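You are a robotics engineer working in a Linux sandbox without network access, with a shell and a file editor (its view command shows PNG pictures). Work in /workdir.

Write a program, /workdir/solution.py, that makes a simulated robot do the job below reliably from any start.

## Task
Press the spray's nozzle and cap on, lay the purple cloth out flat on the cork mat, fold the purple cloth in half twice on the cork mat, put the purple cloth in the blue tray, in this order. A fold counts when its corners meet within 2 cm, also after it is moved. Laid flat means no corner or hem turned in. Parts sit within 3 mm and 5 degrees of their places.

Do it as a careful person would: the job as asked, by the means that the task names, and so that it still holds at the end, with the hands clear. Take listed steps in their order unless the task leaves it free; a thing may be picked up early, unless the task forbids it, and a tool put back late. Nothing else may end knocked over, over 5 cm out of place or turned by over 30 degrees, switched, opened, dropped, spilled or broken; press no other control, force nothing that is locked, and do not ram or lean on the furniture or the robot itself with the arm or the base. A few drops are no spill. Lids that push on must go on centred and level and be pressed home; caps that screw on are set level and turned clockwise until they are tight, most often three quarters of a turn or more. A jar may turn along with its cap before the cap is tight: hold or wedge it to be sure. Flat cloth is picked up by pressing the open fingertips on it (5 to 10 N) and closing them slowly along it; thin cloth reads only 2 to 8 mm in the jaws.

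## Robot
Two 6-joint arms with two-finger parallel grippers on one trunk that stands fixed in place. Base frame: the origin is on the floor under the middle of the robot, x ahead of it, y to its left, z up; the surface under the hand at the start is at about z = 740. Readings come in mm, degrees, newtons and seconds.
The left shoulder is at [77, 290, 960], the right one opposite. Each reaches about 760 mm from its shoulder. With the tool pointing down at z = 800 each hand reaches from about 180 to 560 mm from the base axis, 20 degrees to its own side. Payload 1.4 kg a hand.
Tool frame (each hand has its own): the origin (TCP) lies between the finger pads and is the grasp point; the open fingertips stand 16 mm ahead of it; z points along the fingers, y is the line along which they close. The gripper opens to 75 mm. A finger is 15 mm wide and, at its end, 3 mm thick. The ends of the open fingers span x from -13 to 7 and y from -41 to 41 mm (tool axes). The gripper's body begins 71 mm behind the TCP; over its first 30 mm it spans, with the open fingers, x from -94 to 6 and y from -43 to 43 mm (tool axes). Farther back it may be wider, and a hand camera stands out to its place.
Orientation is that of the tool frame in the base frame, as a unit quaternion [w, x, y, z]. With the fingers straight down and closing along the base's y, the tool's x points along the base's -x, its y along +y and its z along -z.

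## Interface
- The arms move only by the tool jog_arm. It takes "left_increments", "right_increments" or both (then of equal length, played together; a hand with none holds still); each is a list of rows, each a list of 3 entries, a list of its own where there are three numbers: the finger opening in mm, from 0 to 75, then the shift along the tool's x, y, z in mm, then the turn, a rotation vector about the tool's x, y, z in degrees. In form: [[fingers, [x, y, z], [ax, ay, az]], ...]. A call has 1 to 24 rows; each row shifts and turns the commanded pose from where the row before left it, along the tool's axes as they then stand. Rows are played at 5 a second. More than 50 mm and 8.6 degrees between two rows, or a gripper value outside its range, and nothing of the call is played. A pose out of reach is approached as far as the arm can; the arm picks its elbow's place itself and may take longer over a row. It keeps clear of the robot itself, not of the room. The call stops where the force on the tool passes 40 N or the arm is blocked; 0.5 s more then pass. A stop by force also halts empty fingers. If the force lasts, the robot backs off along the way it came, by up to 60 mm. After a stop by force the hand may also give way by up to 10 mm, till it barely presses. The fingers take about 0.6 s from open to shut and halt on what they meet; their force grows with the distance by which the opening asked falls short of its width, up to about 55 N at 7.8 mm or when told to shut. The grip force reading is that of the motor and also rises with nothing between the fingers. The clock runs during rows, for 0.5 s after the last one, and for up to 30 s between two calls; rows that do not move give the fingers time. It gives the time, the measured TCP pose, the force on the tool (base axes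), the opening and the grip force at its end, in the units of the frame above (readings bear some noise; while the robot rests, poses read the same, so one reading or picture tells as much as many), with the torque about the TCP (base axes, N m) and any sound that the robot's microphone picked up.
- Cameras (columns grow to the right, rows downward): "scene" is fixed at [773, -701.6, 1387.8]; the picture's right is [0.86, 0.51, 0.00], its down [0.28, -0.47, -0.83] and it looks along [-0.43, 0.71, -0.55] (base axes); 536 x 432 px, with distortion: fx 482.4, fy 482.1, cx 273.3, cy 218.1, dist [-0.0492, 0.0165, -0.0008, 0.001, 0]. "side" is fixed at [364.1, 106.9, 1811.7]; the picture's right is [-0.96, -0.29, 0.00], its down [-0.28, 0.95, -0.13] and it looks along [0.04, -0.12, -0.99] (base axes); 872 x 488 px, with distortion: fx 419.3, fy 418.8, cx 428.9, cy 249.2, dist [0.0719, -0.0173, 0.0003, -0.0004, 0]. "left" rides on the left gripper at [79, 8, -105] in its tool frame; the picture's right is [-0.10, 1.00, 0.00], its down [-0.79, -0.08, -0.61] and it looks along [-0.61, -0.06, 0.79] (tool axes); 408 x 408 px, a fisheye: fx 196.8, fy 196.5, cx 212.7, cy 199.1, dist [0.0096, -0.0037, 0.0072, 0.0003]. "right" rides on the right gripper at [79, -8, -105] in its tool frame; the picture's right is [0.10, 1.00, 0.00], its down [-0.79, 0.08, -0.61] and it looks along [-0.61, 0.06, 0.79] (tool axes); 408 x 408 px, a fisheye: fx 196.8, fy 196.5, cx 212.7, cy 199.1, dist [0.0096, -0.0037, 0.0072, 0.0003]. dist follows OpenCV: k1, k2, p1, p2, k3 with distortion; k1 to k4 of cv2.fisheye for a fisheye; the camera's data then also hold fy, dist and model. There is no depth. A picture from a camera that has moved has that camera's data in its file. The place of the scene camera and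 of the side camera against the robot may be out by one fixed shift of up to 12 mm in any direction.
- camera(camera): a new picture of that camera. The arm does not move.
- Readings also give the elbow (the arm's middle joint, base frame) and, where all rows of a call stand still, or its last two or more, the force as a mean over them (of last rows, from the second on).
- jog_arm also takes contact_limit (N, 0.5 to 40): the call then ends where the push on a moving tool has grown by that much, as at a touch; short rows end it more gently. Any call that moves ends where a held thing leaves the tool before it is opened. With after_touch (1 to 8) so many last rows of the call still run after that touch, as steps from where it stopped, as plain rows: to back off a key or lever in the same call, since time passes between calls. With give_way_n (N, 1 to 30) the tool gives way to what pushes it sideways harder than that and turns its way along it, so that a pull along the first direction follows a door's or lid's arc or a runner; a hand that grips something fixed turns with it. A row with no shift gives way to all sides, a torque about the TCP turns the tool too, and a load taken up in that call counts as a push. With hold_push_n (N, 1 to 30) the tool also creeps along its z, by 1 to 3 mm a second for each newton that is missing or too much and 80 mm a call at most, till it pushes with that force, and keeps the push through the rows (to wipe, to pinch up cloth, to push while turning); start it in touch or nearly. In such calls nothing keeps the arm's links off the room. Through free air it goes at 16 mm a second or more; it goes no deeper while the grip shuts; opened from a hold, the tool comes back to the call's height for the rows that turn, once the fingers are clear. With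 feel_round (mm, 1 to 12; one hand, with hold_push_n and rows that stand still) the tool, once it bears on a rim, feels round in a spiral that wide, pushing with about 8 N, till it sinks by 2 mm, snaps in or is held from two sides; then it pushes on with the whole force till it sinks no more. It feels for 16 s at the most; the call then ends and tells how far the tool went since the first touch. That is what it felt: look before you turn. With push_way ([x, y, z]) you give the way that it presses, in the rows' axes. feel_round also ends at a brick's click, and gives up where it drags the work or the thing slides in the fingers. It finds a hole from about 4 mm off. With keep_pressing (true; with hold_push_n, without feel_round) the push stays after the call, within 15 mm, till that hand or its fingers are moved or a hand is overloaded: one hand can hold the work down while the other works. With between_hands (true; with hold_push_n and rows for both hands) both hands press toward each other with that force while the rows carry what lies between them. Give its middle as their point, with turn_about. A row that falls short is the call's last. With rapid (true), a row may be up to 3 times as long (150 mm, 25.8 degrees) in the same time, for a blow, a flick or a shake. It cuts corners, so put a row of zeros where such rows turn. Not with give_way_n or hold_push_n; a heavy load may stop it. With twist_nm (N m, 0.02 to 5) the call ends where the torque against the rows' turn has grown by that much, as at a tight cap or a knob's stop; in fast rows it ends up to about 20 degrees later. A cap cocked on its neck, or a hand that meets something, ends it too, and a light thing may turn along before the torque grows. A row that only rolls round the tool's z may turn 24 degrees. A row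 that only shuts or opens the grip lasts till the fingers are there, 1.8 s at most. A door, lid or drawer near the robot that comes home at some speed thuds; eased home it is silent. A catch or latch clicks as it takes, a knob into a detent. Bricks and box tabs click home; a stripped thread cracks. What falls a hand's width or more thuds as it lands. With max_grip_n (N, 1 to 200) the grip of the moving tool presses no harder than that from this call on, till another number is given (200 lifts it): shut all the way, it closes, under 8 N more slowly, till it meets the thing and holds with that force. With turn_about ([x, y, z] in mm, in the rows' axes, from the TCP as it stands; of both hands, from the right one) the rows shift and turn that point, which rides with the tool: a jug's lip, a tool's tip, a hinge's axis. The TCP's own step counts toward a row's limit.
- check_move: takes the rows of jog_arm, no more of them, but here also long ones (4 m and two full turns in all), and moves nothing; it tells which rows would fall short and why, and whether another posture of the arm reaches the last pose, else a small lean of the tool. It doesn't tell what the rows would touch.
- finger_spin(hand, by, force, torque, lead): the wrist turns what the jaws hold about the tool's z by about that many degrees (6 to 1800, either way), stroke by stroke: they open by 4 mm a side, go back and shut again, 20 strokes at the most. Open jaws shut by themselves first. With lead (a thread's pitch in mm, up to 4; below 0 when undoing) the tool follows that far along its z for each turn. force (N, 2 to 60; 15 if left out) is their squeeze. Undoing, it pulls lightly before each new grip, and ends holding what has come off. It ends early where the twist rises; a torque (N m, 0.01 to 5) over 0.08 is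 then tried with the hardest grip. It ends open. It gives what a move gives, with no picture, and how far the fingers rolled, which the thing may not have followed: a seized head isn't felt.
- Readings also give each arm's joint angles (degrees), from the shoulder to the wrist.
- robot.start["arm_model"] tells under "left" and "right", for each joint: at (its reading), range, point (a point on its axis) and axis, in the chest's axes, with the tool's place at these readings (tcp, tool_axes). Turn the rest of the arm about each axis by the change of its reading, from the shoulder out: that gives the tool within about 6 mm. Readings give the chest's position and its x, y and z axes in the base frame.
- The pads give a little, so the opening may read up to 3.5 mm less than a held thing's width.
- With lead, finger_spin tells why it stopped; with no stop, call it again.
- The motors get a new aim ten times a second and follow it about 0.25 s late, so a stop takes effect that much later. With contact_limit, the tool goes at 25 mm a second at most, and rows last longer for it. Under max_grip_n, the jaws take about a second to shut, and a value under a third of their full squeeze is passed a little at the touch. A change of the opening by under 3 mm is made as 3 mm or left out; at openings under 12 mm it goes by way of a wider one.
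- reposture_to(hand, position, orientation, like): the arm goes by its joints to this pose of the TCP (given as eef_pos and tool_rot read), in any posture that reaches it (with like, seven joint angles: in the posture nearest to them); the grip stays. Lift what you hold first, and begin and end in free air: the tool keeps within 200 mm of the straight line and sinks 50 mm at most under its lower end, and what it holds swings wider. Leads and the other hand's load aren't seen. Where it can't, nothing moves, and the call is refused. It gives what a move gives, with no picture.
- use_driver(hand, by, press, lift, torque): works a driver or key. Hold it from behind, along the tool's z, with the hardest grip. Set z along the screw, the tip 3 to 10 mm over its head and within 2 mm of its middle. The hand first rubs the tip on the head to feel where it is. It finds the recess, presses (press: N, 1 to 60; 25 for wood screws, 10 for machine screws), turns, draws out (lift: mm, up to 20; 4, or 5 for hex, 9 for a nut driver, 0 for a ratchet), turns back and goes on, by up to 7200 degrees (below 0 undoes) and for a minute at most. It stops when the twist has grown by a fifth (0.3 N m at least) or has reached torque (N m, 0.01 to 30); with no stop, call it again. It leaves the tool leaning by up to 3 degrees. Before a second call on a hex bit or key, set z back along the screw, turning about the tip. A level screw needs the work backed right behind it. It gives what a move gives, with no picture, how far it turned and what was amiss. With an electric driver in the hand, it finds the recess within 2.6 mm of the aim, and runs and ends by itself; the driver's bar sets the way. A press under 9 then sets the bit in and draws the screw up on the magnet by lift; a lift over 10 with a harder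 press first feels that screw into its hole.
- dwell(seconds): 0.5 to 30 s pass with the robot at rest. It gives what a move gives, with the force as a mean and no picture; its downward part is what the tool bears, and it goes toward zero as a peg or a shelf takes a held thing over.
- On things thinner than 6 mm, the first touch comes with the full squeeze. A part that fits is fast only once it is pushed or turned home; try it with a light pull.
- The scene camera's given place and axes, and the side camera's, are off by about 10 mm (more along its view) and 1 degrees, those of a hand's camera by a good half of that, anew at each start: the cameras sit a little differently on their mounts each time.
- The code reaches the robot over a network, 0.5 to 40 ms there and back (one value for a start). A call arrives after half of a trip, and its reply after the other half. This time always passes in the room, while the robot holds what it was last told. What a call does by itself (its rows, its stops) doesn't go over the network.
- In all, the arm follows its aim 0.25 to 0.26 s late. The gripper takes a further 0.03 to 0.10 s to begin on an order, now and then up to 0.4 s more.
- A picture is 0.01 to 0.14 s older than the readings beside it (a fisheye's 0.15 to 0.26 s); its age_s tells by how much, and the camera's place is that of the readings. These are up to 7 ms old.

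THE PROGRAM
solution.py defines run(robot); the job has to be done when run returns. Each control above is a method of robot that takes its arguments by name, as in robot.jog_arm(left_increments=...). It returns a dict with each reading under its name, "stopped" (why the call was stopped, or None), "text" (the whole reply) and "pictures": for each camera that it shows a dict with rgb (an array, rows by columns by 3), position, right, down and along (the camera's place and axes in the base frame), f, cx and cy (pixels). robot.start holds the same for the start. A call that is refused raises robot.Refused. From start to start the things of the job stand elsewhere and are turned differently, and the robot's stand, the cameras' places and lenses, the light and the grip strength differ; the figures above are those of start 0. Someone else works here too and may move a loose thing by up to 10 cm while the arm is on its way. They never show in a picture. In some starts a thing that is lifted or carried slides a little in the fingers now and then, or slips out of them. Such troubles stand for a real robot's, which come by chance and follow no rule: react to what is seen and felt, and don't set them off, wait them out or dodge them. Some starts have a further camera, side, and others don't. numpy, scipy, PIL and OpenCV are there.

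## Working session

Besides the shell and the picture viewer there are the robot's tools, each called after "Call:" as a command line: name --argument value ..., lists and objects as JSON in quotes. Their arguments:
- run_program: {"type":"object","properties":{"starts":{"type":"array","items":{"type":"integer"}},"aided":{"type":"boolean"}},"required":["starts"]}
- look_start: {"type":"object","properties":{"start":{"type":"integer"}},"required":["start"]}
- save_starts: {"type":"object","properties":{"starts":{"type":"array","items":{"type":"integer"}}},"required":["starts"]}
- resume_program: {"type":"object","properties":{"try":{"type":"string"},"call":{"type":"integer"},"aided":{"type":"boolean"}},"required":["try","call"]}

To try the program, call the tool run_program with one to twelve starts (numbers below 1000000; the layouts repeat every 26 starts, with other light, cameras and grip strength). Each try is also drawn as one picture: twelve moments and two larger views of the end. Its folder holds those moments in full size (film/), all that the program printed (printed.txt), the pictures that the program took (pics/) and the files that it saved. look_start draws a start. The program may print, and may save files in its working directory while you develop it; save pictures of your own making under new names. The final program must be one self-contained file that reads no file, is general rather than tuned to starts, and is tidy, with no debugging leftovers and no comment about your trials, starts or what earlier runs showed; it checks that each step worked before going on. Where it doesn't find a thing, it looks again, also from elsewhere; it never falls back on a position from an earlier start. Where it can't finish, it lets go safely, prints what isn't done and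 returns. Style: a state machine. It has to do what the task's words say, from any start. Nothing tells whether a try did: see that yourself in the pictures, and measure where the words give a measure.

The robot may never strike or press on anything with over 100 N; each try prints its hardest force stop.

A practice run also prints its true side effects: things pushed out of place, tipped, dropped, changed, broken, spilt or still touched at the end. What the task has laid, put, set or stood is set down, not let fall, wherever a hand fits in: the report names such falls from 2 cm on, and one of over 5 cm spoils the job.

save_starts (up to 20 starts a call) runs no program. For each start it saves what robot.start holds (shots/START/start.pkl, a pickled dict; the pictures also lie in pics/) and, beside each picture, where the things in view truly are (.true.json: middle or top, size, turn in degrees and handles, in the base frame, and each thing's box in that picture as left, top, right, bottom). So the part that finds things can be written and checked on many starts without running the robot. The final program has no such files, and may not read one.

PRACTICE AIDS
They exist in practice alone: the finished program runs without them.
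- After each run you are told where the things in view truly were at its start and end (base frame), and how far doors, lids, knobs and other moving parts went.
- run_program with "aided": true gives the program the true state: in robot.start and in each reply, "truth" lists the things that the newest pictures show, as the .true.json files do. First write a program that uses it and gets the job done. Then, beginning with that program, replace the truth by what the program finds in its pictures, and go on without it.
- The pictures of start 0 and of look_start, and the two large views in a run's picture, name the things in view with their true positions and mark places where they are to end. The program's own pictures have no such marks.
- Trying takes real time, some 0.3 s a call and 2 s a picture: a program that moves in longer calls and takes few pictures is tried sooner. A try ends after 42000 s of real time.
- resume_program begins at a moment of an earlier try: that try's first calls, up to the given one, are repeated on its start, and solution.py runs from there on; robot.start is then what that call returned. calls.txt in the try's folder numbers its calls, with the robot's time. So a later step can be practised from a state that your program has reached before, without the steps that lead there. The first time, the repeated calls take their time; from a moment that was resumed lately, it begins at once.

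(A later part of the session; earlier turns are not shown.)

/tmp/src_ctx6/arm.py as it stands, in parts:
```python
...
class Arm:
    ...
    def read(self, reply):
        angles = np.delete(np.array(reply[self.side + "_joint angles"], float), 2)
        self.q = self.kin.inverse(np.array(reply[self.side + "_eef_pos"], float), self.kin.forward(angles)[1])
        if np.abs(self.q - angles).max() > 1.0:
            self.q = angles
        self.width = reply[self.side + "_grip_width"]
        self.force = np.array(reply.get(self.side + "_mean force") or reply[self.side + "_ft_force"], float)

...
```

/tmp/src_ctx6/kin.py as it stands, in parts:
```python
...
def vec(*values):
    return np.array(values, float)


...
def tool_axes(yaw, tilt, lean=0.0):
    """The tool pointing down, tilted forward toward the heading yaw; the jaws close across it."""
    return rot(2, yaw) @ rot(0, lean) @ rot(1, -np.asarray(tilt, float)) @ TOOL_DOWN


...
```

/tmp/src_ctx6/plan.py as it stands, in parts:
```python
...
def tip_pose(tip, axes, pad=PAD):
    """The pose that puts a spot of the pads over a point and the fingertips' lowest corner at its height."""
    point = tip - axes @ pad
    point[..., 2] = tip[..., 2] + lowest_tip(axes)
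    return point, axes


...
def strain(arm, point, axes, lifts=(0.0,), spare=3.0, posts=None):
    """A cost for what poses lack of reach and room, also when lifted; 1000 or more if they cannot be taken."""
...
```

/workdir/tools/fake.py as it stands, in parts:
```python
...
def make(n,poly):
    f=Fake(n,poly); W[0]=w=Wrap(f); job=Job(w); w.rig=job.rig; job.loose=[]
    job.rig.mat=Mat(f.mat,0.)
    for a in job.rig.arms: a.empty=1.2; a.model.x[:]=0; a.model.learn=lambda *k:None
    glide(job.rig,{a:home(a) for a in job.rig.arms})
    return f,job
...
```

```bash
cd /workdir; cat src/plan.py; cat src/arm.py
```

```text
# ---------------------------------------------------------------- choosing postures

PAD = vec(2.0, 0.0, 16.0)
HAND_BALLS = np.array([[-14, 20, -25, 14], [-40, 22, -55, 20], [-76, 34, -90, 22], [-20, 34, -90, 22],
                       [-26, 72, -118, 18], [-66, 58, -118, 18]], float)
HAND_BALLS = np.vstack([HAND_BALLS, HAND_BALLS * [1, -1, 1, 1],
                        [[-44, 0, -150, 48], [-52, 0, -200, 64], [40, 0, -135, 14], [80, 0, -104, 22]]])
BALL_RADII = np.concatenate([HAND_BALLS[:, 3], [40.0, 36.0, 36.0, 36.0, 50.0, 62.0]])
CHEST_X, CHEST_TOP = 165.0, 960.0
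# Room round the mat that is not the job's (low and high corner): wall, parts board, repair stand, leaflet.
KEEP_OUT = np.array([[[-900, 480, 0], [900, 900, 2000]], [[-85, -500, 0], [135, -328, 757]],
                     [[-85, -900, 0], [135, -500, 782]], [[162, -900, 0], [360, -353, 1005]]], float)
YAWS, TILTS = (grid.ravel() for grid in np.meshgrid(np.arange(-180.0, 180.0, 7.5), np.arange(-20.0, 76.0, 5.0)))
POSTURES = tool_axes(YAWS, TILTS)
EASINGS = np.array([from_rotvec([x, y, 0.0]) @ rot(2, z) for x in range(-70, 71, 10) for y in range(-70, 71, 10)
                    for z in (-90, -65, -45, -30, -15, 0, 15, 30, 45, 65, 90) if np.hypot(x, y) < 75.0])


def angle_between(a, b):
    return np.degrees(np.arccos(np.clip(((a * b).sum((-1, -2)) - 1.0) / 2.0, -1.0, 1.0)))


def lowest_tip(axes):
    """How far the fingertips reach below the TCP."""
    return -axes[..., 2, 2] * 16.0 + np.maximum(-axes[..., 2, 0] * 7.0, axes[..., 2, 0] * 13.0)


def tip_pose(tip, axes, pad=PAD):
    """The pose that puts a spot of the pads over a point and the fingertips' lowest corner at its height."""
    point = tip - axes @ pad
    point[..., 2] = tip[..., 2] + lowest_tip(axes)
    return point, axes


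def tip_of(pose):
    return at_height(pose[0] + pose[1] @ PAD, pose[0][2] - lowest_tip(pose[1]))


def balls(arm, point, axes):
    """Centres of balls that cover the hand and the forearm."""
    _, elbow, wrist, hand = arm.kin.chain(arm.kin.inverse(point, axes))[:4]
    links = [elbow + (wrist - elbow) * share for share in (0.0, 0.25, 0.5, 0.75, 1.0)] + [(wrist + hand) / 2]
    return np.concatenate([point[..., None, :] + HAND_BALLS[:, :3] @ np.swapaxes(axes, -1, -2), np.stack(links, -2)], -2)


def gap(first, second):
    """The least distance between two sets of balls."""
    squares = (first ** 2).sum(-1)[..., None] + (second ** 2).sum(-1)[..., None, :] - 2.0 * first @ np.swapaxes(second, -1, -2)
    return (np.sqrt(np.abs(squares)) - BALL_RADII[:, None] - BALL_RADII).min((-1, -2))


def headroom(centres, rig, posts=None):
    """The least distance of balls from the bench, the chest, the room kept out of, the tray's rim and upright posts."""
    x, y, z = np.moveaxis(centres, -1, 0)
    chest = np.hypot(np.maximum(x - CHEST_X, 0.0), np.maximum(z - CHEST_TOP, 0.0))
    room = np.minimum(z - TABLE_Z, chest)
    local = np.concatenate([rig.mat.local(centres), z[..., None]], -1)
    for low, high in KEEP_OUT:
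        room = np.minimum(room, norm(np.maximum(np.maximum(low - local, local - high), 0.0)))
    if rig.tray is not None:
        beside = np.abs(np.abs(rig.tray.local(centres)).max(-1) - Tray.HALF)
        room = np.minimum(room, np.hypot(np.maximum(beside - 3.0, 0.0), np.maximum(z - Tray.RIM, 0.0)))
    for place, radius, top in (rig.posts if posts is None else posts).values():
        beside = np.maximum(norm(centres[..., :2] - place[:2]) - radius, 0.0)
        room = np.minimum(room, np.hypot(beside, np.maximum(z - top, 0.0)))
    return (room - BALL_RADII).min(-1)


def strain(arm, point, axes, lifts=(0.0,), spare=3.0, posts=None):
    """A cost for what poses lack of reach and room, also when lifted; 1000 or more if they cannot be taken."""
    cost = 0.0
    for lift in lifts:
        margin = arm.margin(point + UP * lift, axes)
        room = headroom(balls(arm, point + UP * lift, axes), arm.rig, posts)
        cost = cost + 1000.0 * (margin < spare) + 4.0 * np.maximum(8.0 - margin, 0.0)
        cost = cost + 1000.0 * (room < 2.0) + 2.0 * np.maximum(12.0 - room, 0.0)
    return cost


def best_postures(tips, options, costs, lifts=(0.0,)):
    """The cheapest of each arm's options for its fingertips' spot that keep the arms apart, and the cost of them all."""
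    arms = list(tips)
    costs = [costs[arm] + strain(arm, *tip_pose(tips[arm], options[arm]), lifts) for arm in arms]
    order = [np.argsort(cost)[:150] for cost in costs]
    if len(arms) == 1:
        return {arms[0]: options[arms[0]][order[0][0]]}, costs[0].min()
    first, second = (balls(arm, *tip_pose(tips[arm], options[arm][best])) for arm, best in zip(arms, order))
    apart = gap(first[:, None], second[None])
    total = costs[0][order[0]][:, None] + costs[1][order[1]] + 1000.0 * (apart < 30.0) + 4.0 * np.maximum(60.0 - apart, 0.0)
    picks = np.unravel_index(total.argmin(), total.shape)
    return {arm: options[arm][best[pick]] for arm, best, pick in zip(arms, order, picks)}, total.min()


def home(arm):
    """A pose at the arm's own side, clear of the work."""
    return vec(300.0, 290.0 * arm.kin.sign, 1030.0), tool_axes(0.0, 5.0)


def joint_ways(ends, step=35.0):
    """Poses for each arm between two sets of joint angles, in equal numbers of rows, kept from dipping to the bench."""
    for count in range(1, 200):
        ways = {arm: arm.model.tool(a + (b - a) * np.linspace(0, 1, count + 1)[:, None]) for arm, (a, b) in ends.items()}
        if all(norm(np.diff(points, axis=0)).max() < step and angle_between(axes[1:], axes[:-1]).max() < 7.5
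               for points, axes in ways.values()):
            break
    for points, _ in ways.values():
        points[:, 2] = np.maximum(points[:, 2], min(points[0, 2], points[-1, 2], MAT_Z + 110.0))
    return ways


def glide(rig, goals, grips=None):
    """Move hands through free air by their joints, by the shortest route that keeps them clear."""
    now = {arm: arm.kin.inverse(*arm.aim) for arm in rig.arms}
    end = {arm: arm.model.joints(*goals[arm]) if arm in goals else now[arm] for arm in rig.arms}
    rest = {arm: arm.model.joints(*home(arm)) for arm in rig.arms}
    stops = {arm: [(now[arm], now[arm]), (end[arm], end[arm]), (now[arm], end[arm])]
             + [(rest[arm], rest[arm]), (rest[arm], end[arm]), (now[arm], rest[arm])] * (arm in goals) for arm in rig.arms}
    routes = [[now, end]] + [[now, *({rig.left: a, rig.right: b} for a, b in zip(left, right)), end]
                             for left in stops[rig.left] for right in stops[rig.right]]
    best = None
    for route in sorted(routes, key=lambda r: sum(max(np.abs(a[arm] - b[arm]).max() for arm in a) for a, b in zip(r, r[1:]))):
        legs = [joint_ways({arm: (a[arm], b[arm]) for arm in a}) for a, b in zip(route, route[1:])
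                if any(a[arm] is not b[arm] for arm in a)]
        if not legs:
            return None
        ways = {arm: [np.concatenate([leg[arm][k][1:] for leg in legs]) for k in (0, 1)] for arm in rig.arms}
        covers = [balls(arm, *ways[arm]) for arm in rig.arms]
        room = np.min([gap(*covers) - 35.0] + [headroom(cover, rig) for arm, cover in zip(rig.arms, covers) if arm in goals], 0)
        lack = min(15.0, room[0], room[-1]) - 1.0 - room.min()
        if best is None or lack < best[0]:
            best = lack, ways
        if lack <= 0.0:
            break
    if best[0] > 15.0:
        raise Failed("there is no clear way for the arms")
    return rig.play({arm: list(zip(*best[1][arm])) for arm in goals}, grips)


def plan_carry(starts, ways, wishes, step=22.0):
    """Poses that lead fingertips along ways together, each hand as near as it can be to the axes wished for, and their cost."""
    last, poses, worst = starts, {arm: [] for arm in ways}, 0.0
    for k in range(len(next(iter(ways.values())))):
        tips = {arm: way[k] for arm, way in ways.items()}
        options = {arm: EASINGS @ wishes[arm][k] for arm in ways}
        costs = {arm: angle_between(EASINGS, np.eye(3)) + angle_between(options[arm], last[arm][1]) ** 2 / 60.0 for arm in ways}
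        postures, cost = best_postures(tips, options, costs)
        goals, worst = {arm: tip_pose(tips[arm], postures[arm]) for arm in ways}, max(worst, cost)
        count = max(len(path(last[arm], goals[arm], step)) for arm in ways)
        for arm in ways:
            start, spin = tip_of(last[arm]), to_rotvec(last[arm][1].T @ postures[arm])
            poses[arm] += [tip_pose(start + (tips[arm] - start) * share, last[arm][1] @ from_rotvec(spin * share))
                           for share in np.arange(1, count + 1) / count]
        last = goals
    return poses, worst

# ---------------------------------------------------------------- arms

class Failed(Exception):
    """A step did not work; the message says what was seen or felt."""


class GiveUp(Exception):
    """The job cannot be finished; the message says why."""


def path(start, end, step=30.0, turn=7.0):
    """Evenly spaced poses on the straight way from one pose to another, without the first."""
    spin = to_rotvec(start[1].T @ end[1])
    count = int(np.ceil(max(1.0, norm(end[0] - start[0]) / step, norm(spin) / turn)))
    return [(start[0] + (end[0] - start[0]) * k / count, start[1] @ from_rotvec(spin * k / count))
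            for k in range(1, count + 1)]


class Arm:
    """One arm. Its point and axes are the true pose of the tool, as far as the model knows it."""

    LINK_GIVE = vec(0.04, 0.04, 0.05, 0.5, 0.7, 0.7)
    MOTOR_GIVE = vec(0.15, 0.125, 0.125, 1.8, 2.2, 2.5)

    def __init__(self, rig, side, start):
        self.rig, self.side = rig, side
        self.kin = Kinematics(start["arm_model"][side], start["chest position"])
        self.read(start)
        camera = View(start["pictures"][side])
        point, axes = self.aim = self.kin.forward(self.q)
        self.model = TrueArm(self.kin, (axes.T @ (camera.origin - point), axes.T @ camera.axes))
        self.grip = min(self.width, OPEN)
        self.held, self.unloaded = None, []

    def read(self, reply):
        angles = np.delete(np.array(reply[self.side + "_joint angles"], float), 2)
        self.q = self.kin.inverse(np.array(reply[self.side + "_eef_pos"], float), self.kin.forward(angles)[1])
        if np.abs(self.q - angles).max() > 1.0:
            self.q = angles
        self.width = reply[self.side + "_grip_width"]
        self.force = np.array(reply.get(self.side + "_mean force") or reply[self.side + "_ft_force"], float)

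    @property
    def pose(self):
        return self.model.tool(self.q)

    @property
    def point(self):
        return self.pose[0]

    @property
    def axes(self):
        return self.pose[1]

    @property
    def aimed(self):
        """The true pose that the motors are told to hold."""
        return self.model.tool(self.kin.inverse(*self.aim))

    def resync(self, lost, exact=False):
        """Keep the notion of the commanded pose near the measured one: stops and limits change it."""
        point, axes = self.kin.forward(self.q)
        miss, turn = point - self.aim[0], to_rotvec(self.aim[1].T @ axes)
        share = 1.0 if lost else 0.0 if exact else 1.0 if norm(miss) > 20.0 or norm(turn) > 6.0 else 0.15
        self.aim = self.aim[0] + share * miss, self.aim[1] @ from_rotvec(share * turn)

    def margin(self, point, axes):
        return self.kin.margin(self.model.joints(point, axes))

    def rows(self, poses, grips):
        """Rows that take the commanded pose through true poses, and the commanded pose after each."""
        rows, aims = [], [self.aim]
        for pose, grip in zip(poses, grips):
            point, axes = aims[-1]
            goal = aims[-1] if pose is None else self.kin.forward(self.model.joints(*pose))
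            shift, turn = axes.T @ (goal[0] - point), to_rotvec(axes.T @ goal[1])
            shift, turn = shift / max(1.0, norm(shift) / 49.0), turn / max(1.0, norm(turn) / 8.5)
            rows.append([float(np.clip(grip, 0.0, OPEN)), shift.tolist(), turn.tolist()])
            aims.append((point + axes @ shift, axes @ from_rotvec(turn)))
        return rows, aims[1:]

    def play(self, poses, grips=None, **options):
        return self.rig.play({self: poses}, None if grips is None else {self: grips}, **options)

    def move(self, point, axes=None, step=30.0, grip=None, **options):
        start = self.aimed
        poses = path(start, (np.asarray(point, float), start[1] if axes is None else axes), step)
        return self.play(poses, None if grip is None else [grip] * len(poses), **options)

    def shift(self, by, **options):
        return self.move(self.aimed[0] + by, **options)

    def sink(self, goal, axes, most=3.0, step=2.5, onward=False):
        """Go straight down to a point in short steps, or till the push passes most (N), gives way or something snaps.

        Under a push the soft joints would swing the tool aside, so the command leads against that.
        It starts in free air unless it goes onward from a touch. Returns the push, the height and whether it snapped."""
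        self.unloaded = self.unloaded if onward else []
        point, push, peak, snapped = self.point, 3.0 * onward, 0.0, False
        for _ in range(70):
            give = vec(0.0, 0.0, -np.clip(point[2] - goal[2], 0.5, step), 0.0, 0.0, 0.0)
            if push:
                give = self.kin.deflection(self.q, self.LINK_GIVE + self.MOTOR_GIVE)
                give *= -min(3.0, 4.0 / give[2])
            lean = to_rotvec(axes @ self.axes.T) - self.kin.deflection(self.q, self.LINK_GIVE)[3:] * push
            lean *= 0.25 * (norm(lean) > 1.5)
            aside = at_height(goal - point, 0.0) * (0.8 if push else 0.45)
            aimed = self.aimed
            stopped = self.play([(aimed[0] + give[:3] + aside, from_rotvec(give[3:] + lean) @ aimed[1]), None, None], exact=True)
            recent = self.unloaded[-8:] or [self.force[2]]
            push = self.force[2] - np.median(recent)
            if push < np.clip(np.ptp(recent) + 1.5, 3.0, 6.0):
                self.unloaded.append(self.force[2])
                push = 0.0
            point = self.point + self.kin.deflection(self.q, self.LINK_GIVE)[:3] * push
            peak, snapped = max(peak, push), "snap" in str(self.rig.reply.get("heard"))
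            log('      sink', round(push, 1), point - goal, self.force, snapped)
            if snapped or stopped or push > most or peak > max(push + 6.0, 9.0) or point[2] < goal[2] + 0.4:
                break
            if push and norm((point - goal)[:2]) > 7.0:
                break
        return push, point[2], snapped

    def fingers(self, opening, rows=1, **options):
        openings = np.linspace(min(self.width, OPEN), opening, rows + 1)[1:]
        return self.play([None] * rows, openings, **options)

    def glimpse(self):
        """The hand camera's view, placed by the arm's model alone: best for seeing things against the hand."""
        self.play([None] * 2)
        view = View(self.rig.picture(self.side))
        view.origin, view.axes = self.model.camera(self.q)
        return view

    def look(self):
        """The hand camera's view, placed by the mat. A view from a new posture also refines the model."""
        view = self.glimpse()
        if all(np.abs(pose[0] - self.q).max() > 5.0 for pose in self.model.poses):
            self.model.learn(view, self.q, self.width, self.rig.mat)
        view.origin, view.axes = self.model.camera(self.q)
        self.rig.mat.locate(view, (0.25, 1.5))
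        return view


class Rig:
    """The robot: both arms and the fixed cameras."""

    def __init__(self, robot):
        self.robot = robot
        self.left, self.right = self.arms = [Arm(self, side, robot.start) for side in ("left", "right")]
        self.fixed = {name: None for name in ("scene", "side") if name in robot.start["pictures"]}
        self.mat = self.tray = None
        self.posts = {}

    def picture(self, name):
        return self.robot.camera(camera=name)["pictures"][name]

    def look(self, name):
        """A fixed camera's view, placed by the mat the first time that it shows the mat well."""
        view = View(self.picture(name))
        if self.fixed[name] is not None:
            view.origin, view.axes = self.fixed[name]
        elif self.mat.locate(view, (1.0, 15.0)) is not None:
            self.fixed[name] = view.origin, view.axes
        view.placed = self.fixed[name] is not None
        return view

    def play(self, poses, grips=None, exact=False, **options):
        """Play poses (None: stay) and openings for one arm or both. Returns why it stopped, if it did."""
        grips = grips or {}
        count = max(len(p) for p in poses.values())
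        plans = {}
        for arm, way in poses.items():
            openings = list(grips.get(arm, [arm.grip]))
            plans[arm] = arm.rows(list(way) + [None] * (count - len(way)), openings + openings[-1:] * count)
        for first in range(0, count, 24):
            rows = {arm.side + "_increments": plan[0][first:first + 24] for arm, plan in plans.items()}
            self.reply = self.robot.jog_arm(**rows, **options)
            for arm in self.arms:
                arm.read(self.reply)
            for arm, (played, aims) in plans.items():
                last = min(first + 24, count) - 1
                arm.grip, arm.aim = played[last][0], aims[last]
                arm.resync(bool(self.reply["stopped"]) or "hold_push_n" in options, exact)
            if self.reply["stopped"]:
                return self.reply["stopped"]
        return None
```

```bash
cd /workdir; for r in 072 073 074 075 076 077 078; do grep -E "VARIANT|lifted|scrape" runs/${r}_*/dev.txt | cut -c7-150 | head -5; done; grep -E "MISS1|TRUE|QUAD" runs/061_start3/dev.txt | tail -3
```

```text
VARIANT {'g2c': (26.0, 18.0)}
   scrape [('l', '[1,1,1]', 2.5, 5), ('r', '[-1,-2,0]', 2.2, 6)]
    lifted l w2.2 (-1, 15) 0:[-21,-14,-31] 1:[-2,4,1] r w2.0 (-2, 15) 2:[-1,-11,15] 3:[-14,-16,-29]
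   scrape [('l', '[3,-1,1]', 2.5, 4), ('r', '[1,-2,0]', 1.7, 5)]
    lifted l w2.5 (-2, 15) 0:[-26,-17,-31] 1:[-1,1,1] r w1.7 (-1, 16) 2:[-2,-19,12] 3:[-16,-19,-30]
VARIANT {'g2c': (32.0, 18.0)}
   scrape [('l', '[1,1,0]', 2.8, 5), ('r', '[0,-1,1]', 1.7, 4)]
    lifted l w2.8 (-1, 15) 0:[-2,-12,12] 1:[-2,-3,9] r w1.7 (-2, 15) 2:[-1,-16,14] 3:[-18,-21,-28]
   scrape [('l', '[2,3,1]', 3.1, 3), ('r', '[-1,0,1]', 6.4, 7)]
    lifted l w3.1 (-2, 15) 0:[-2,-11,12] 1:[-3,1,16] r w2.0 (-1, 15) 2:[-1,-18,18] 3:[-9,-23,-7]
VARIANT {'g2c': (26.0, 18.0), 'dips': (0, 1.7)}
   scrape [('l', '[1,3,1]', 3.1, 3), ('r', '[-2,-4,1]', 1.7, 4)]
    lifted l w3.1 (-1, 16) 0:[-11,-8,3] 1:[-1,-4,0] r w1.7 (-2, 15) 2:[-1,-10,12] 3:[-14,-12,-30]
   scrape [('l', '[2,4,1]', 2.5, 3), ('r', '[2,-2,1]', 1.7, 4)]
    lifted l w2.5 (-3, 16) 0:[-2,-17,10] 1:[-1,-4,25] r w1.7 (-1, 15) 2:[-2,-12,14] 3:[-19,-17,-31]
VARIANT {'g2c': (27.0, 18.0), 'rake_up': 7.0}
   scrape [('l', '[2,6,1]', 2.2, 7), ('r', '[-1,-4,1]', 2.5, 7)]
    lifted l w2.2 (0, 17) 0:[-21,-13,-31] 1:[0,7,19] r w2.5 (-2, 16) 2:[0,-9,16] 3:[0,5,-4]
   scrape [('l', '[1,4,1]', 2.0, 8), ('r', '[-1,-3,1]', 3.4, 11)]
    lifted l w2.0 (-1, 16) 0:[-15,-22,-31] 1:[-1,8,20] r w2.8 (-2, 16) 2:[0,-17,10] 3:[-1,-4,-4]
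VARIANT {'g2c': (28.0, 18.0), 'dips': (0, 2.0), 'push': 14.0, 'endpush': 0.15}
   scrape [('l', '[1,2,1]', 3.1, 4), ('r', '[0,3,1]', 2.0, 5)]
    lifted l w3.1 (-2, 15) 0:[-5,-8,2] 1:[-2,-2,0] r w2.0 (-2, 14) 2:[-1,-6,15] 3:[-22,-16,-30]
   scrape [('l', '[3,4,1]', 2.2, 3), ('r', '[1,3,4]', 2.2, 12)]
    lifted l w2.2 (-2, 16) 0:[-24,-22,-26] 1:[-2,-8,4] r w2.0 (-1, 14) 2:[0,-12,16] 3:[-8,-18,-2]
VARIANT {'g2c': (28.0, 18.0), 'dips': (0, 1.3), 'push': 14.0, 'endpush': 0.15}
   scrape [('l', '[0,4,2]', 2.2, 3), ('r', '[2,2,1]', 2.2, 6)]
    lifted l w2.2 (-2, 16) 0:[-10,-11,-5] 1:[-2,2,1] r w2.2 (-2, 14) 2:[-1,-6,14] 3:[-2,-14,-1]
   scrape [('l', '[1,-1,1]', 2.8, 4), ('r', '[0,0,0]', 3.1, 6)]
    lifted l w1.7 (-3, 15) 0:[-21,-17,-31] 1:[-1,-1,0] r w1.7 (-1, 15) 2:[0,-12,14] 3:[-17,-23,-31]
VARIANT {'g2c': (36.0, 18.0), 'dips': (0, 2.0), 'push': 12.0, 'endpush': 0.15}
   scrape [('l', '[0,1,1]', 7.3, 5), ('r', '[-2,1,1]', 6.4, 3)]
    lifted l w3.4 (-1, 16) 0:[-2,-18,-2] 1:[-2,-6,9] r w3.4 (-1, 14) 2:[-1,0,22] 3:[-1,-9,-2]
   scrape [('l', '[1,3,1]', 3.6, 4), ('r', '[-2,1,0]', 6.7, 6)]
    lifted l w3.4 (-3, 16) 0:[-2,-19,4] 1:[-1,-13,9] r w6.7 (-1, 15) 2:[-3,-12,13] 3:[-5,-18,0]
[268]    QUAD fold1 area 0.5 sides [150.1 297.2 145.6 294.1] gaps [4.4 2.5 5.4 3. ] wob 3.9
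[268]    TRUE fold1 0.5 top 759.0 sides [ 12. 289.  11. 291.] z [ 1.  8. 12.  2.]
[268]    MISS1 [[0,1],[3,2]] ['[10,0,-7]', '[5,-2,-10]']
```

```bash
cd /workdir; cut -c1-170 runs/071_start3/dev.txt | head -30; cat src/kin.py | sed -n 1,60p; cat tools/force.py
```

```text
[269] VARIANT {'g2c': (44.0, 20.0), 'g2r': (40.0, 14.0), 'sweep': 55.0, 'ro': 50.0, 'overs': (7, 2)}
[274] STATE fold_second 385.4
[274]    postures [(-2, 20)] 11
[278]    hover right (-2, 20) 0.0
[278]    corner [-2,4] gap 3 
[282]    scrape [('r', '[2,-2,1]', 3.6, 2)]
[283]     taken r w3.6 (-2, 20) 
[283]    postures (-2, 5) 60 112.2
[289]    corner [-1,30] gap 7 0:[-1,3,1] 1:[3,22,9]
[293]    scrape [('l', '[6,4,4]', 2.8, 1)]
[294]     taken l w2.8 (-2, 6) 0:[-2,-12,6] 1:[-2,3,23] r w3.4 (-19, 27) 
[296]     pulled l w2.8 (-10, -1) 0:[-1,-13,2] 1:[-9,0,20] r w3.4 (-23, 19) 
[298]     apex l w2.8 (2, -2) 0:[-4,-11,2] 1:[-14,2,17] r w3.4 (-8, 10) 
[302]     late l w2.8 (3, -3) 0:[-2,-11,3] 1:[-13,3,19] r w3.4 (-8, 9) 
[304]    corner [33,-52] gap 1 2:[-24,73,12]
[306]    corner [8,-9] gap 5 
[309]     down l w2.8 (3, 4) 0:[32,40,19] r w3.4 (-11, 22) 
[310] TEXT left hand out of reach, approached as far as the arm can: row 9 (row 9: the arm is stretched; short by 7.0 mm and 0.0 degrees)
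[310]    swept [('[-59,58,6]', 1)]
[314]     unrolled l w50.1 (9, 32) 
[317]    swept [('[-5,-4,6]', 8)]
[321]     unrolled r w49.6 (1, 0) 
[321] STATE check_second 442.9
[326]    QUAD fold2 area 0.26 sides [159.4 164.1 150.5 136.3] gaps [10.4 29.3  8.3  2.3] wob 20.1
[326]    TRUE fold2 0.27 top 767.0 sides [33. 63.  9. 42.] z [22.  6.  8.  1.]
[326]    MISS2 fold2 max 63 first ['[16,24,16]', '[2,-5,-7]'] second ['[35,11,-21]', '[49,40,2]']
[327] CHECKPOINT stow_cloth t 447.8 call 327
[327] END 447.8 {'finding the mat': 1, 'finding the tray': 1, 'laying the cloth flat': 6}
import time

import cv2
import numpy as np
from scipy import ndimage
from scipy.optimize import least_squares
from scipy.spatial.transform import Rotation

# ---------------------------------------------------------------- geometry

UP = np.array([0.0, 0.0, 1.0])
TOOL_DOWN = np.diag([-1.0, 1.0, -1.0])


def vec(*values):
    return np.array(values, float)


def norm(v):
    return np.linalg.norm(v, axis=-1)


def unit(v):
    return np.asarray(v, float) / np.maximum(norm(v), 1e-9)[..., None]


def wrap(degrees):
    return (degrees + 180.0) % 360.0 - 180.0


def rot(axis, degrees):
    """Rotation matrices about the x, y or z axis (0, 1, 2)."""
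    angle = np.radians(degrees)
    m = np.zeros(np.shape(angle) + (3, 3))
    i, j = (axis + 1) % 3, (axis + 2) % 3
    m[..., axis, axis] = 1.0
    m[..., i, i] = m[..., j, j] = np.cos(angle)
    m[..., j, i] = np.sin(angle)
    m[..., i, j] = -m[..., j, i]
    return m


def from_rotvec(degrees):
    return Rotation.from_rotvec(np.array(degrees, float), degrees=True).as_matrix()


def to_rotvec(matrix):
    return Rotation.from_matrix(matrix).as_rotvec(degrees=True)


def apply(matrix, v):
    return (matrix @ np.asarray(v, float)[..., None])[..., 0]


def heading(v):
    return np.degrees(np.arctan2(v[..., 1], v[..., 0]))


def along(degrees):
    angle = np.radians(degrees)
# usage: force.py layout state flat|strip|stripx|quarter [PAR overrides]  : one state against the fake robot
exec(open('/workdir/tools/fake.py').read())
import sys
print=builtins.print
def log(*a):
    if str(a[0]).strip() not in('hover','QUAD','halves','tray'): print(*[np.round(x,1) if isinstance(x,float) else x for x in a])
def rel(tag,arms,way,wish): print('   ',tag,int(angle_between(arms[0].axes,wish)),end='')
def show(*a): pass
def spy(t): pass
def mark(*a): pass
def rect(c,hx,hy,yaw=0): return (np.array([[hx,hy],[-hx,hy],[-hx,-hy],[hx,-hy]])@rot(2,yaw)[:2,:2].T+c[:2])
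if len(sys.argv)>4: PAR.update(eval(sys.argv[4]))
for n in map(int,sys.argv[1].split(',')):
    f,job=make(n,[[0,0]]*4); rig=job.rig; m=rig.mat.centre; print('=====',n,m)
    f.poly=dict(flat=rect(work_place(rig)-m,148,148,2),strip=rect(np.clip(vec(460.,-70.,743.)-m,[-8,10,0],[8,10,0]),148,73,-28),s52=rect(vec(452.,-27.,743.)-m,148,73,-28),stripy=rect(vec(-45,12,0),74,148,1),stripx=rect(vec(-25,0,0),148,73,-2),
      quarter=rect(vec(max(m[0]-60,PAR['mid2'])-m[0],PAR['y2'],0),73,73,PAR['lane2']))[sys.argv[3]]
    job.rig.tray=Tray(m+[195,330,0],0.); job.seen=survey(rig); step(getattr(job,sys.argv[2]))
```

```bash
cd /workdir; sed -n 60,138p src/kin.py; sed -n 1,200p tools/fake.py | grep -n "def \|class " ; cat > /tmp/reach.py <<'E'
exec(open('/workdir/tools/fake.py').read())
print=builtins.print
f,job=make(3,[[0,0]]*4); rig=job.rig; a=rig.right; rig.tray=None
tl=np.arange(-10,56,2.5)
for yaw in (0,10,20):
    print('yaw',yaw)
    for y in (20,50,80,110,140):
        row=[]
        for x in (400,430,460,490,520):
            c=strain(a,*tip_pose(vec(x,y,743.),tool_axes(np.full_like(tl,yaw),tl)),(0.,60.))
            ok=tl[c<1000]; row.append(f'{ok.min():4.0f}-{ok.max():2.0f}' if len(ok) else '   -   ')
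        print(y,*row)
E
tools/py /tmp/reach.py
```

```text
    angle = np.radians(degrees)
    return np.stack([np.cos(angle), np.sin(angle), np.zeros_like(angle)], -1)


def at_height(point, z):
    return vec(point[0], point[1], z)


def tool_axes(yaw, tilt, lean=0.0):
    """The tool pointing down, tilted forward toward the heading yaw; the jaws close across it."""
    return rot(2, yaw) @ rot(0, lean) @ rot(1, -np.asarray(tilt, float)) @ TOOL_DOWN


class Kinematics:
    """Closed-form model of one arm; joints are yaw, shoulder, elbow, wrist pitch, yaw, roll."""

    SHOULDER_OUT, UPPER, FORE, FORE_UP, WRIST = 20.0, 264.0, 245.0, 60.0, 74.0
    TCP = vec(44.0, 0.0, 166.3)

    def __init__(self, model, chest):
        self.base = vec(model["point"][0][0], model["point"][0][1], chest[2])
        self.sign = -np.sign(model["axis"][0][2])
        self.limits = np.delete(np.array(model["range"], float), 2, axis=0)

    def chain(self, q):
        """Shoulder, elbow, two wrist points, TCP and the tool's axes."""
        q = np.moveaxis(q, -1, 0)
        turn = rot(2, -self.sign * q[0])
        shoulder = self.base + turn[..., 0] * self.SHOULDER_OUT
        elbow = shoulder + (turn @ rot(1, q[1]))[..., 2] * self.UPPER
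        wrist = elbow + turn @ rot(1, q[1] + q[2] - 90.0) @ vec(self.FORE, 0.0, self.FORE_UP)
        frame = turn @ rot(1, q[1] + q[2] + q[3] - 180.0)
        hand = wrist - frame[..., 2] * self.WRIST
        axes = frame @ rot(0, self.sign * (q[4] - 90.0)) @ rot(2, self.sign * q[5]) @ TOOL_DOWN
        return shoulder, elbow, wrist, hand, hand + axes @ self.TCP, axes

    def forward(self, q):
        return self.chain(q)[4:]

    def inverse(self, point, axes):
        """Joint angles for poses; where the arm is too short, it is left nearly straight."""
        hand = point - axes @ self.TCP - self.base
        yaw = heading(hand)
        local = rot(2, -yaw) @ axes @ TOOL_DOWN
        side = -np.degrees(np.arcsin(np.clip(local[..., 1, 2], -1.0, 1.0)))
        pitch = np.arctan2(local[..., 0, 2], local[..., 2, 2])
        roll = np.degrees(np.arctan2(local[..., 1, 0], local[..., 1, 1]))
        r = norm(hand[..., :2]) - self.SHOULDER_OUT + self.WRIST * np.sin(pitch)
        z = hand[..., 2] + self.WRIST * np.cos(pitch)
        fore = np.hypot(self.FORE, self.FORE_UP)
        bend = np.arccos(np.clip((r * r + z * z - self.UPPER ** 2 - fore ** 2) / (2 * self.UPPER * fore), -1, 0.9925))
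        shoulder = np.degrees(np.arctan2(r, z) - np.arctan2(fore * np.sin(bend), self.UPPER + fore * np.cos(bend)))
        elbow = np.degrees(bend + np.arctan2(self.FORE_UP, self.FORE))
        return np.stack([-self.sign * yaw, shoulder, elbow, wrap(np.degrees(pitch) + 180.0 - shoulder - elbow),
                         90.0 + self.sign * side, self.sign * roll], -1)

    def margin(self, q):
        """Degrees left to the nearest joint limit or to a straight elbow."""
        ends = np.minimum(q - self.limits[:, 0], self.limits[:, 1] - q).min(-1)
        return np.minimum(ends, (q[..., 2] - 26.0) / 2.0)

    def deflection(self, q, softness):
        """The tool's shift and turn for each newton that pushes its fingertips up."""
        points, axes = self.forward(np.vstack([q, q + 0.01 * np.eye(6)]))
        twists = np.hstack([points[1:] - points[0], to_rotvec(axes[1:] @ axes[0].T)]) / 0.01
        tips = points[:, 2] + 14.0 * axes[:, 2, 2]
        return (softness * np.degrees(tips[1:] - tips[0]) / 10.0) @ twists

    def load(self, q):
        """Rough gravity torque (N m) on the three pitch joints and the wrist's yaw joint."""
        shoulder, elbow, wrist, hand, _, axes = self.chain(q)
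        masses = [(1.4, (shoulder + elbow) / 2), (1.0, (elbow + wrist) / 2), (0.8, (wrist + hand) / 2),
                  (0.7, hand + axes[..., 2] * 60.0)]
        out = along(-self.sign * q[..., 0])
        across = np.cross(out, UP) * self.sign
        levers = [(shoulder, out), (elbow, out), (wrist, out), (hand, across)]
        return np.stack([sum(m * ((p - pivot) * way).sum(-1) for m, p in masses[i:]) * 0.0098
                         for i, (pivot, way) in enumerate(levers)], -1)

3:class Fake:
4:    class Refused(Exception): pass
5:    def __init__(s,n,poly):
14:    def jog_arm(s,**k):
27:    def camera(s,camera):
36:def make(n,poly):
42:def step(state):
yaw 0
20   -5-50    2-50   10-50   15-50   22-50
50    2-50    8-50   15-50   22-50   28-50
80    8-50   15-50   22-50   28-50   32-50
110   15-50   22-50   28-50   35-50   40-50
140   25-50   30-50   38-50   42-50   48-50
yaw 10
20   -2-50    2-50   10-50   15-50   22-50
50    2-50   10-50   15-50   20-50   25-50
80   10-50   15-50   20-50   25-50   30-50
110   15-50   20-50   25-50   30-50   38-50
140   22-50   28-50   32-50   38-50   42-50
yaw 20
20   -2-50    5-50   10-50   15-50   20-50
50    2-50   10-50   15-50   20-50   25-50
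80   10-50   15-50   20-50   25-50   30-50
110   15-50   20-50   25-50   30-50   35-50
140   20-50   25-50   30-50   35-50   40-50
```

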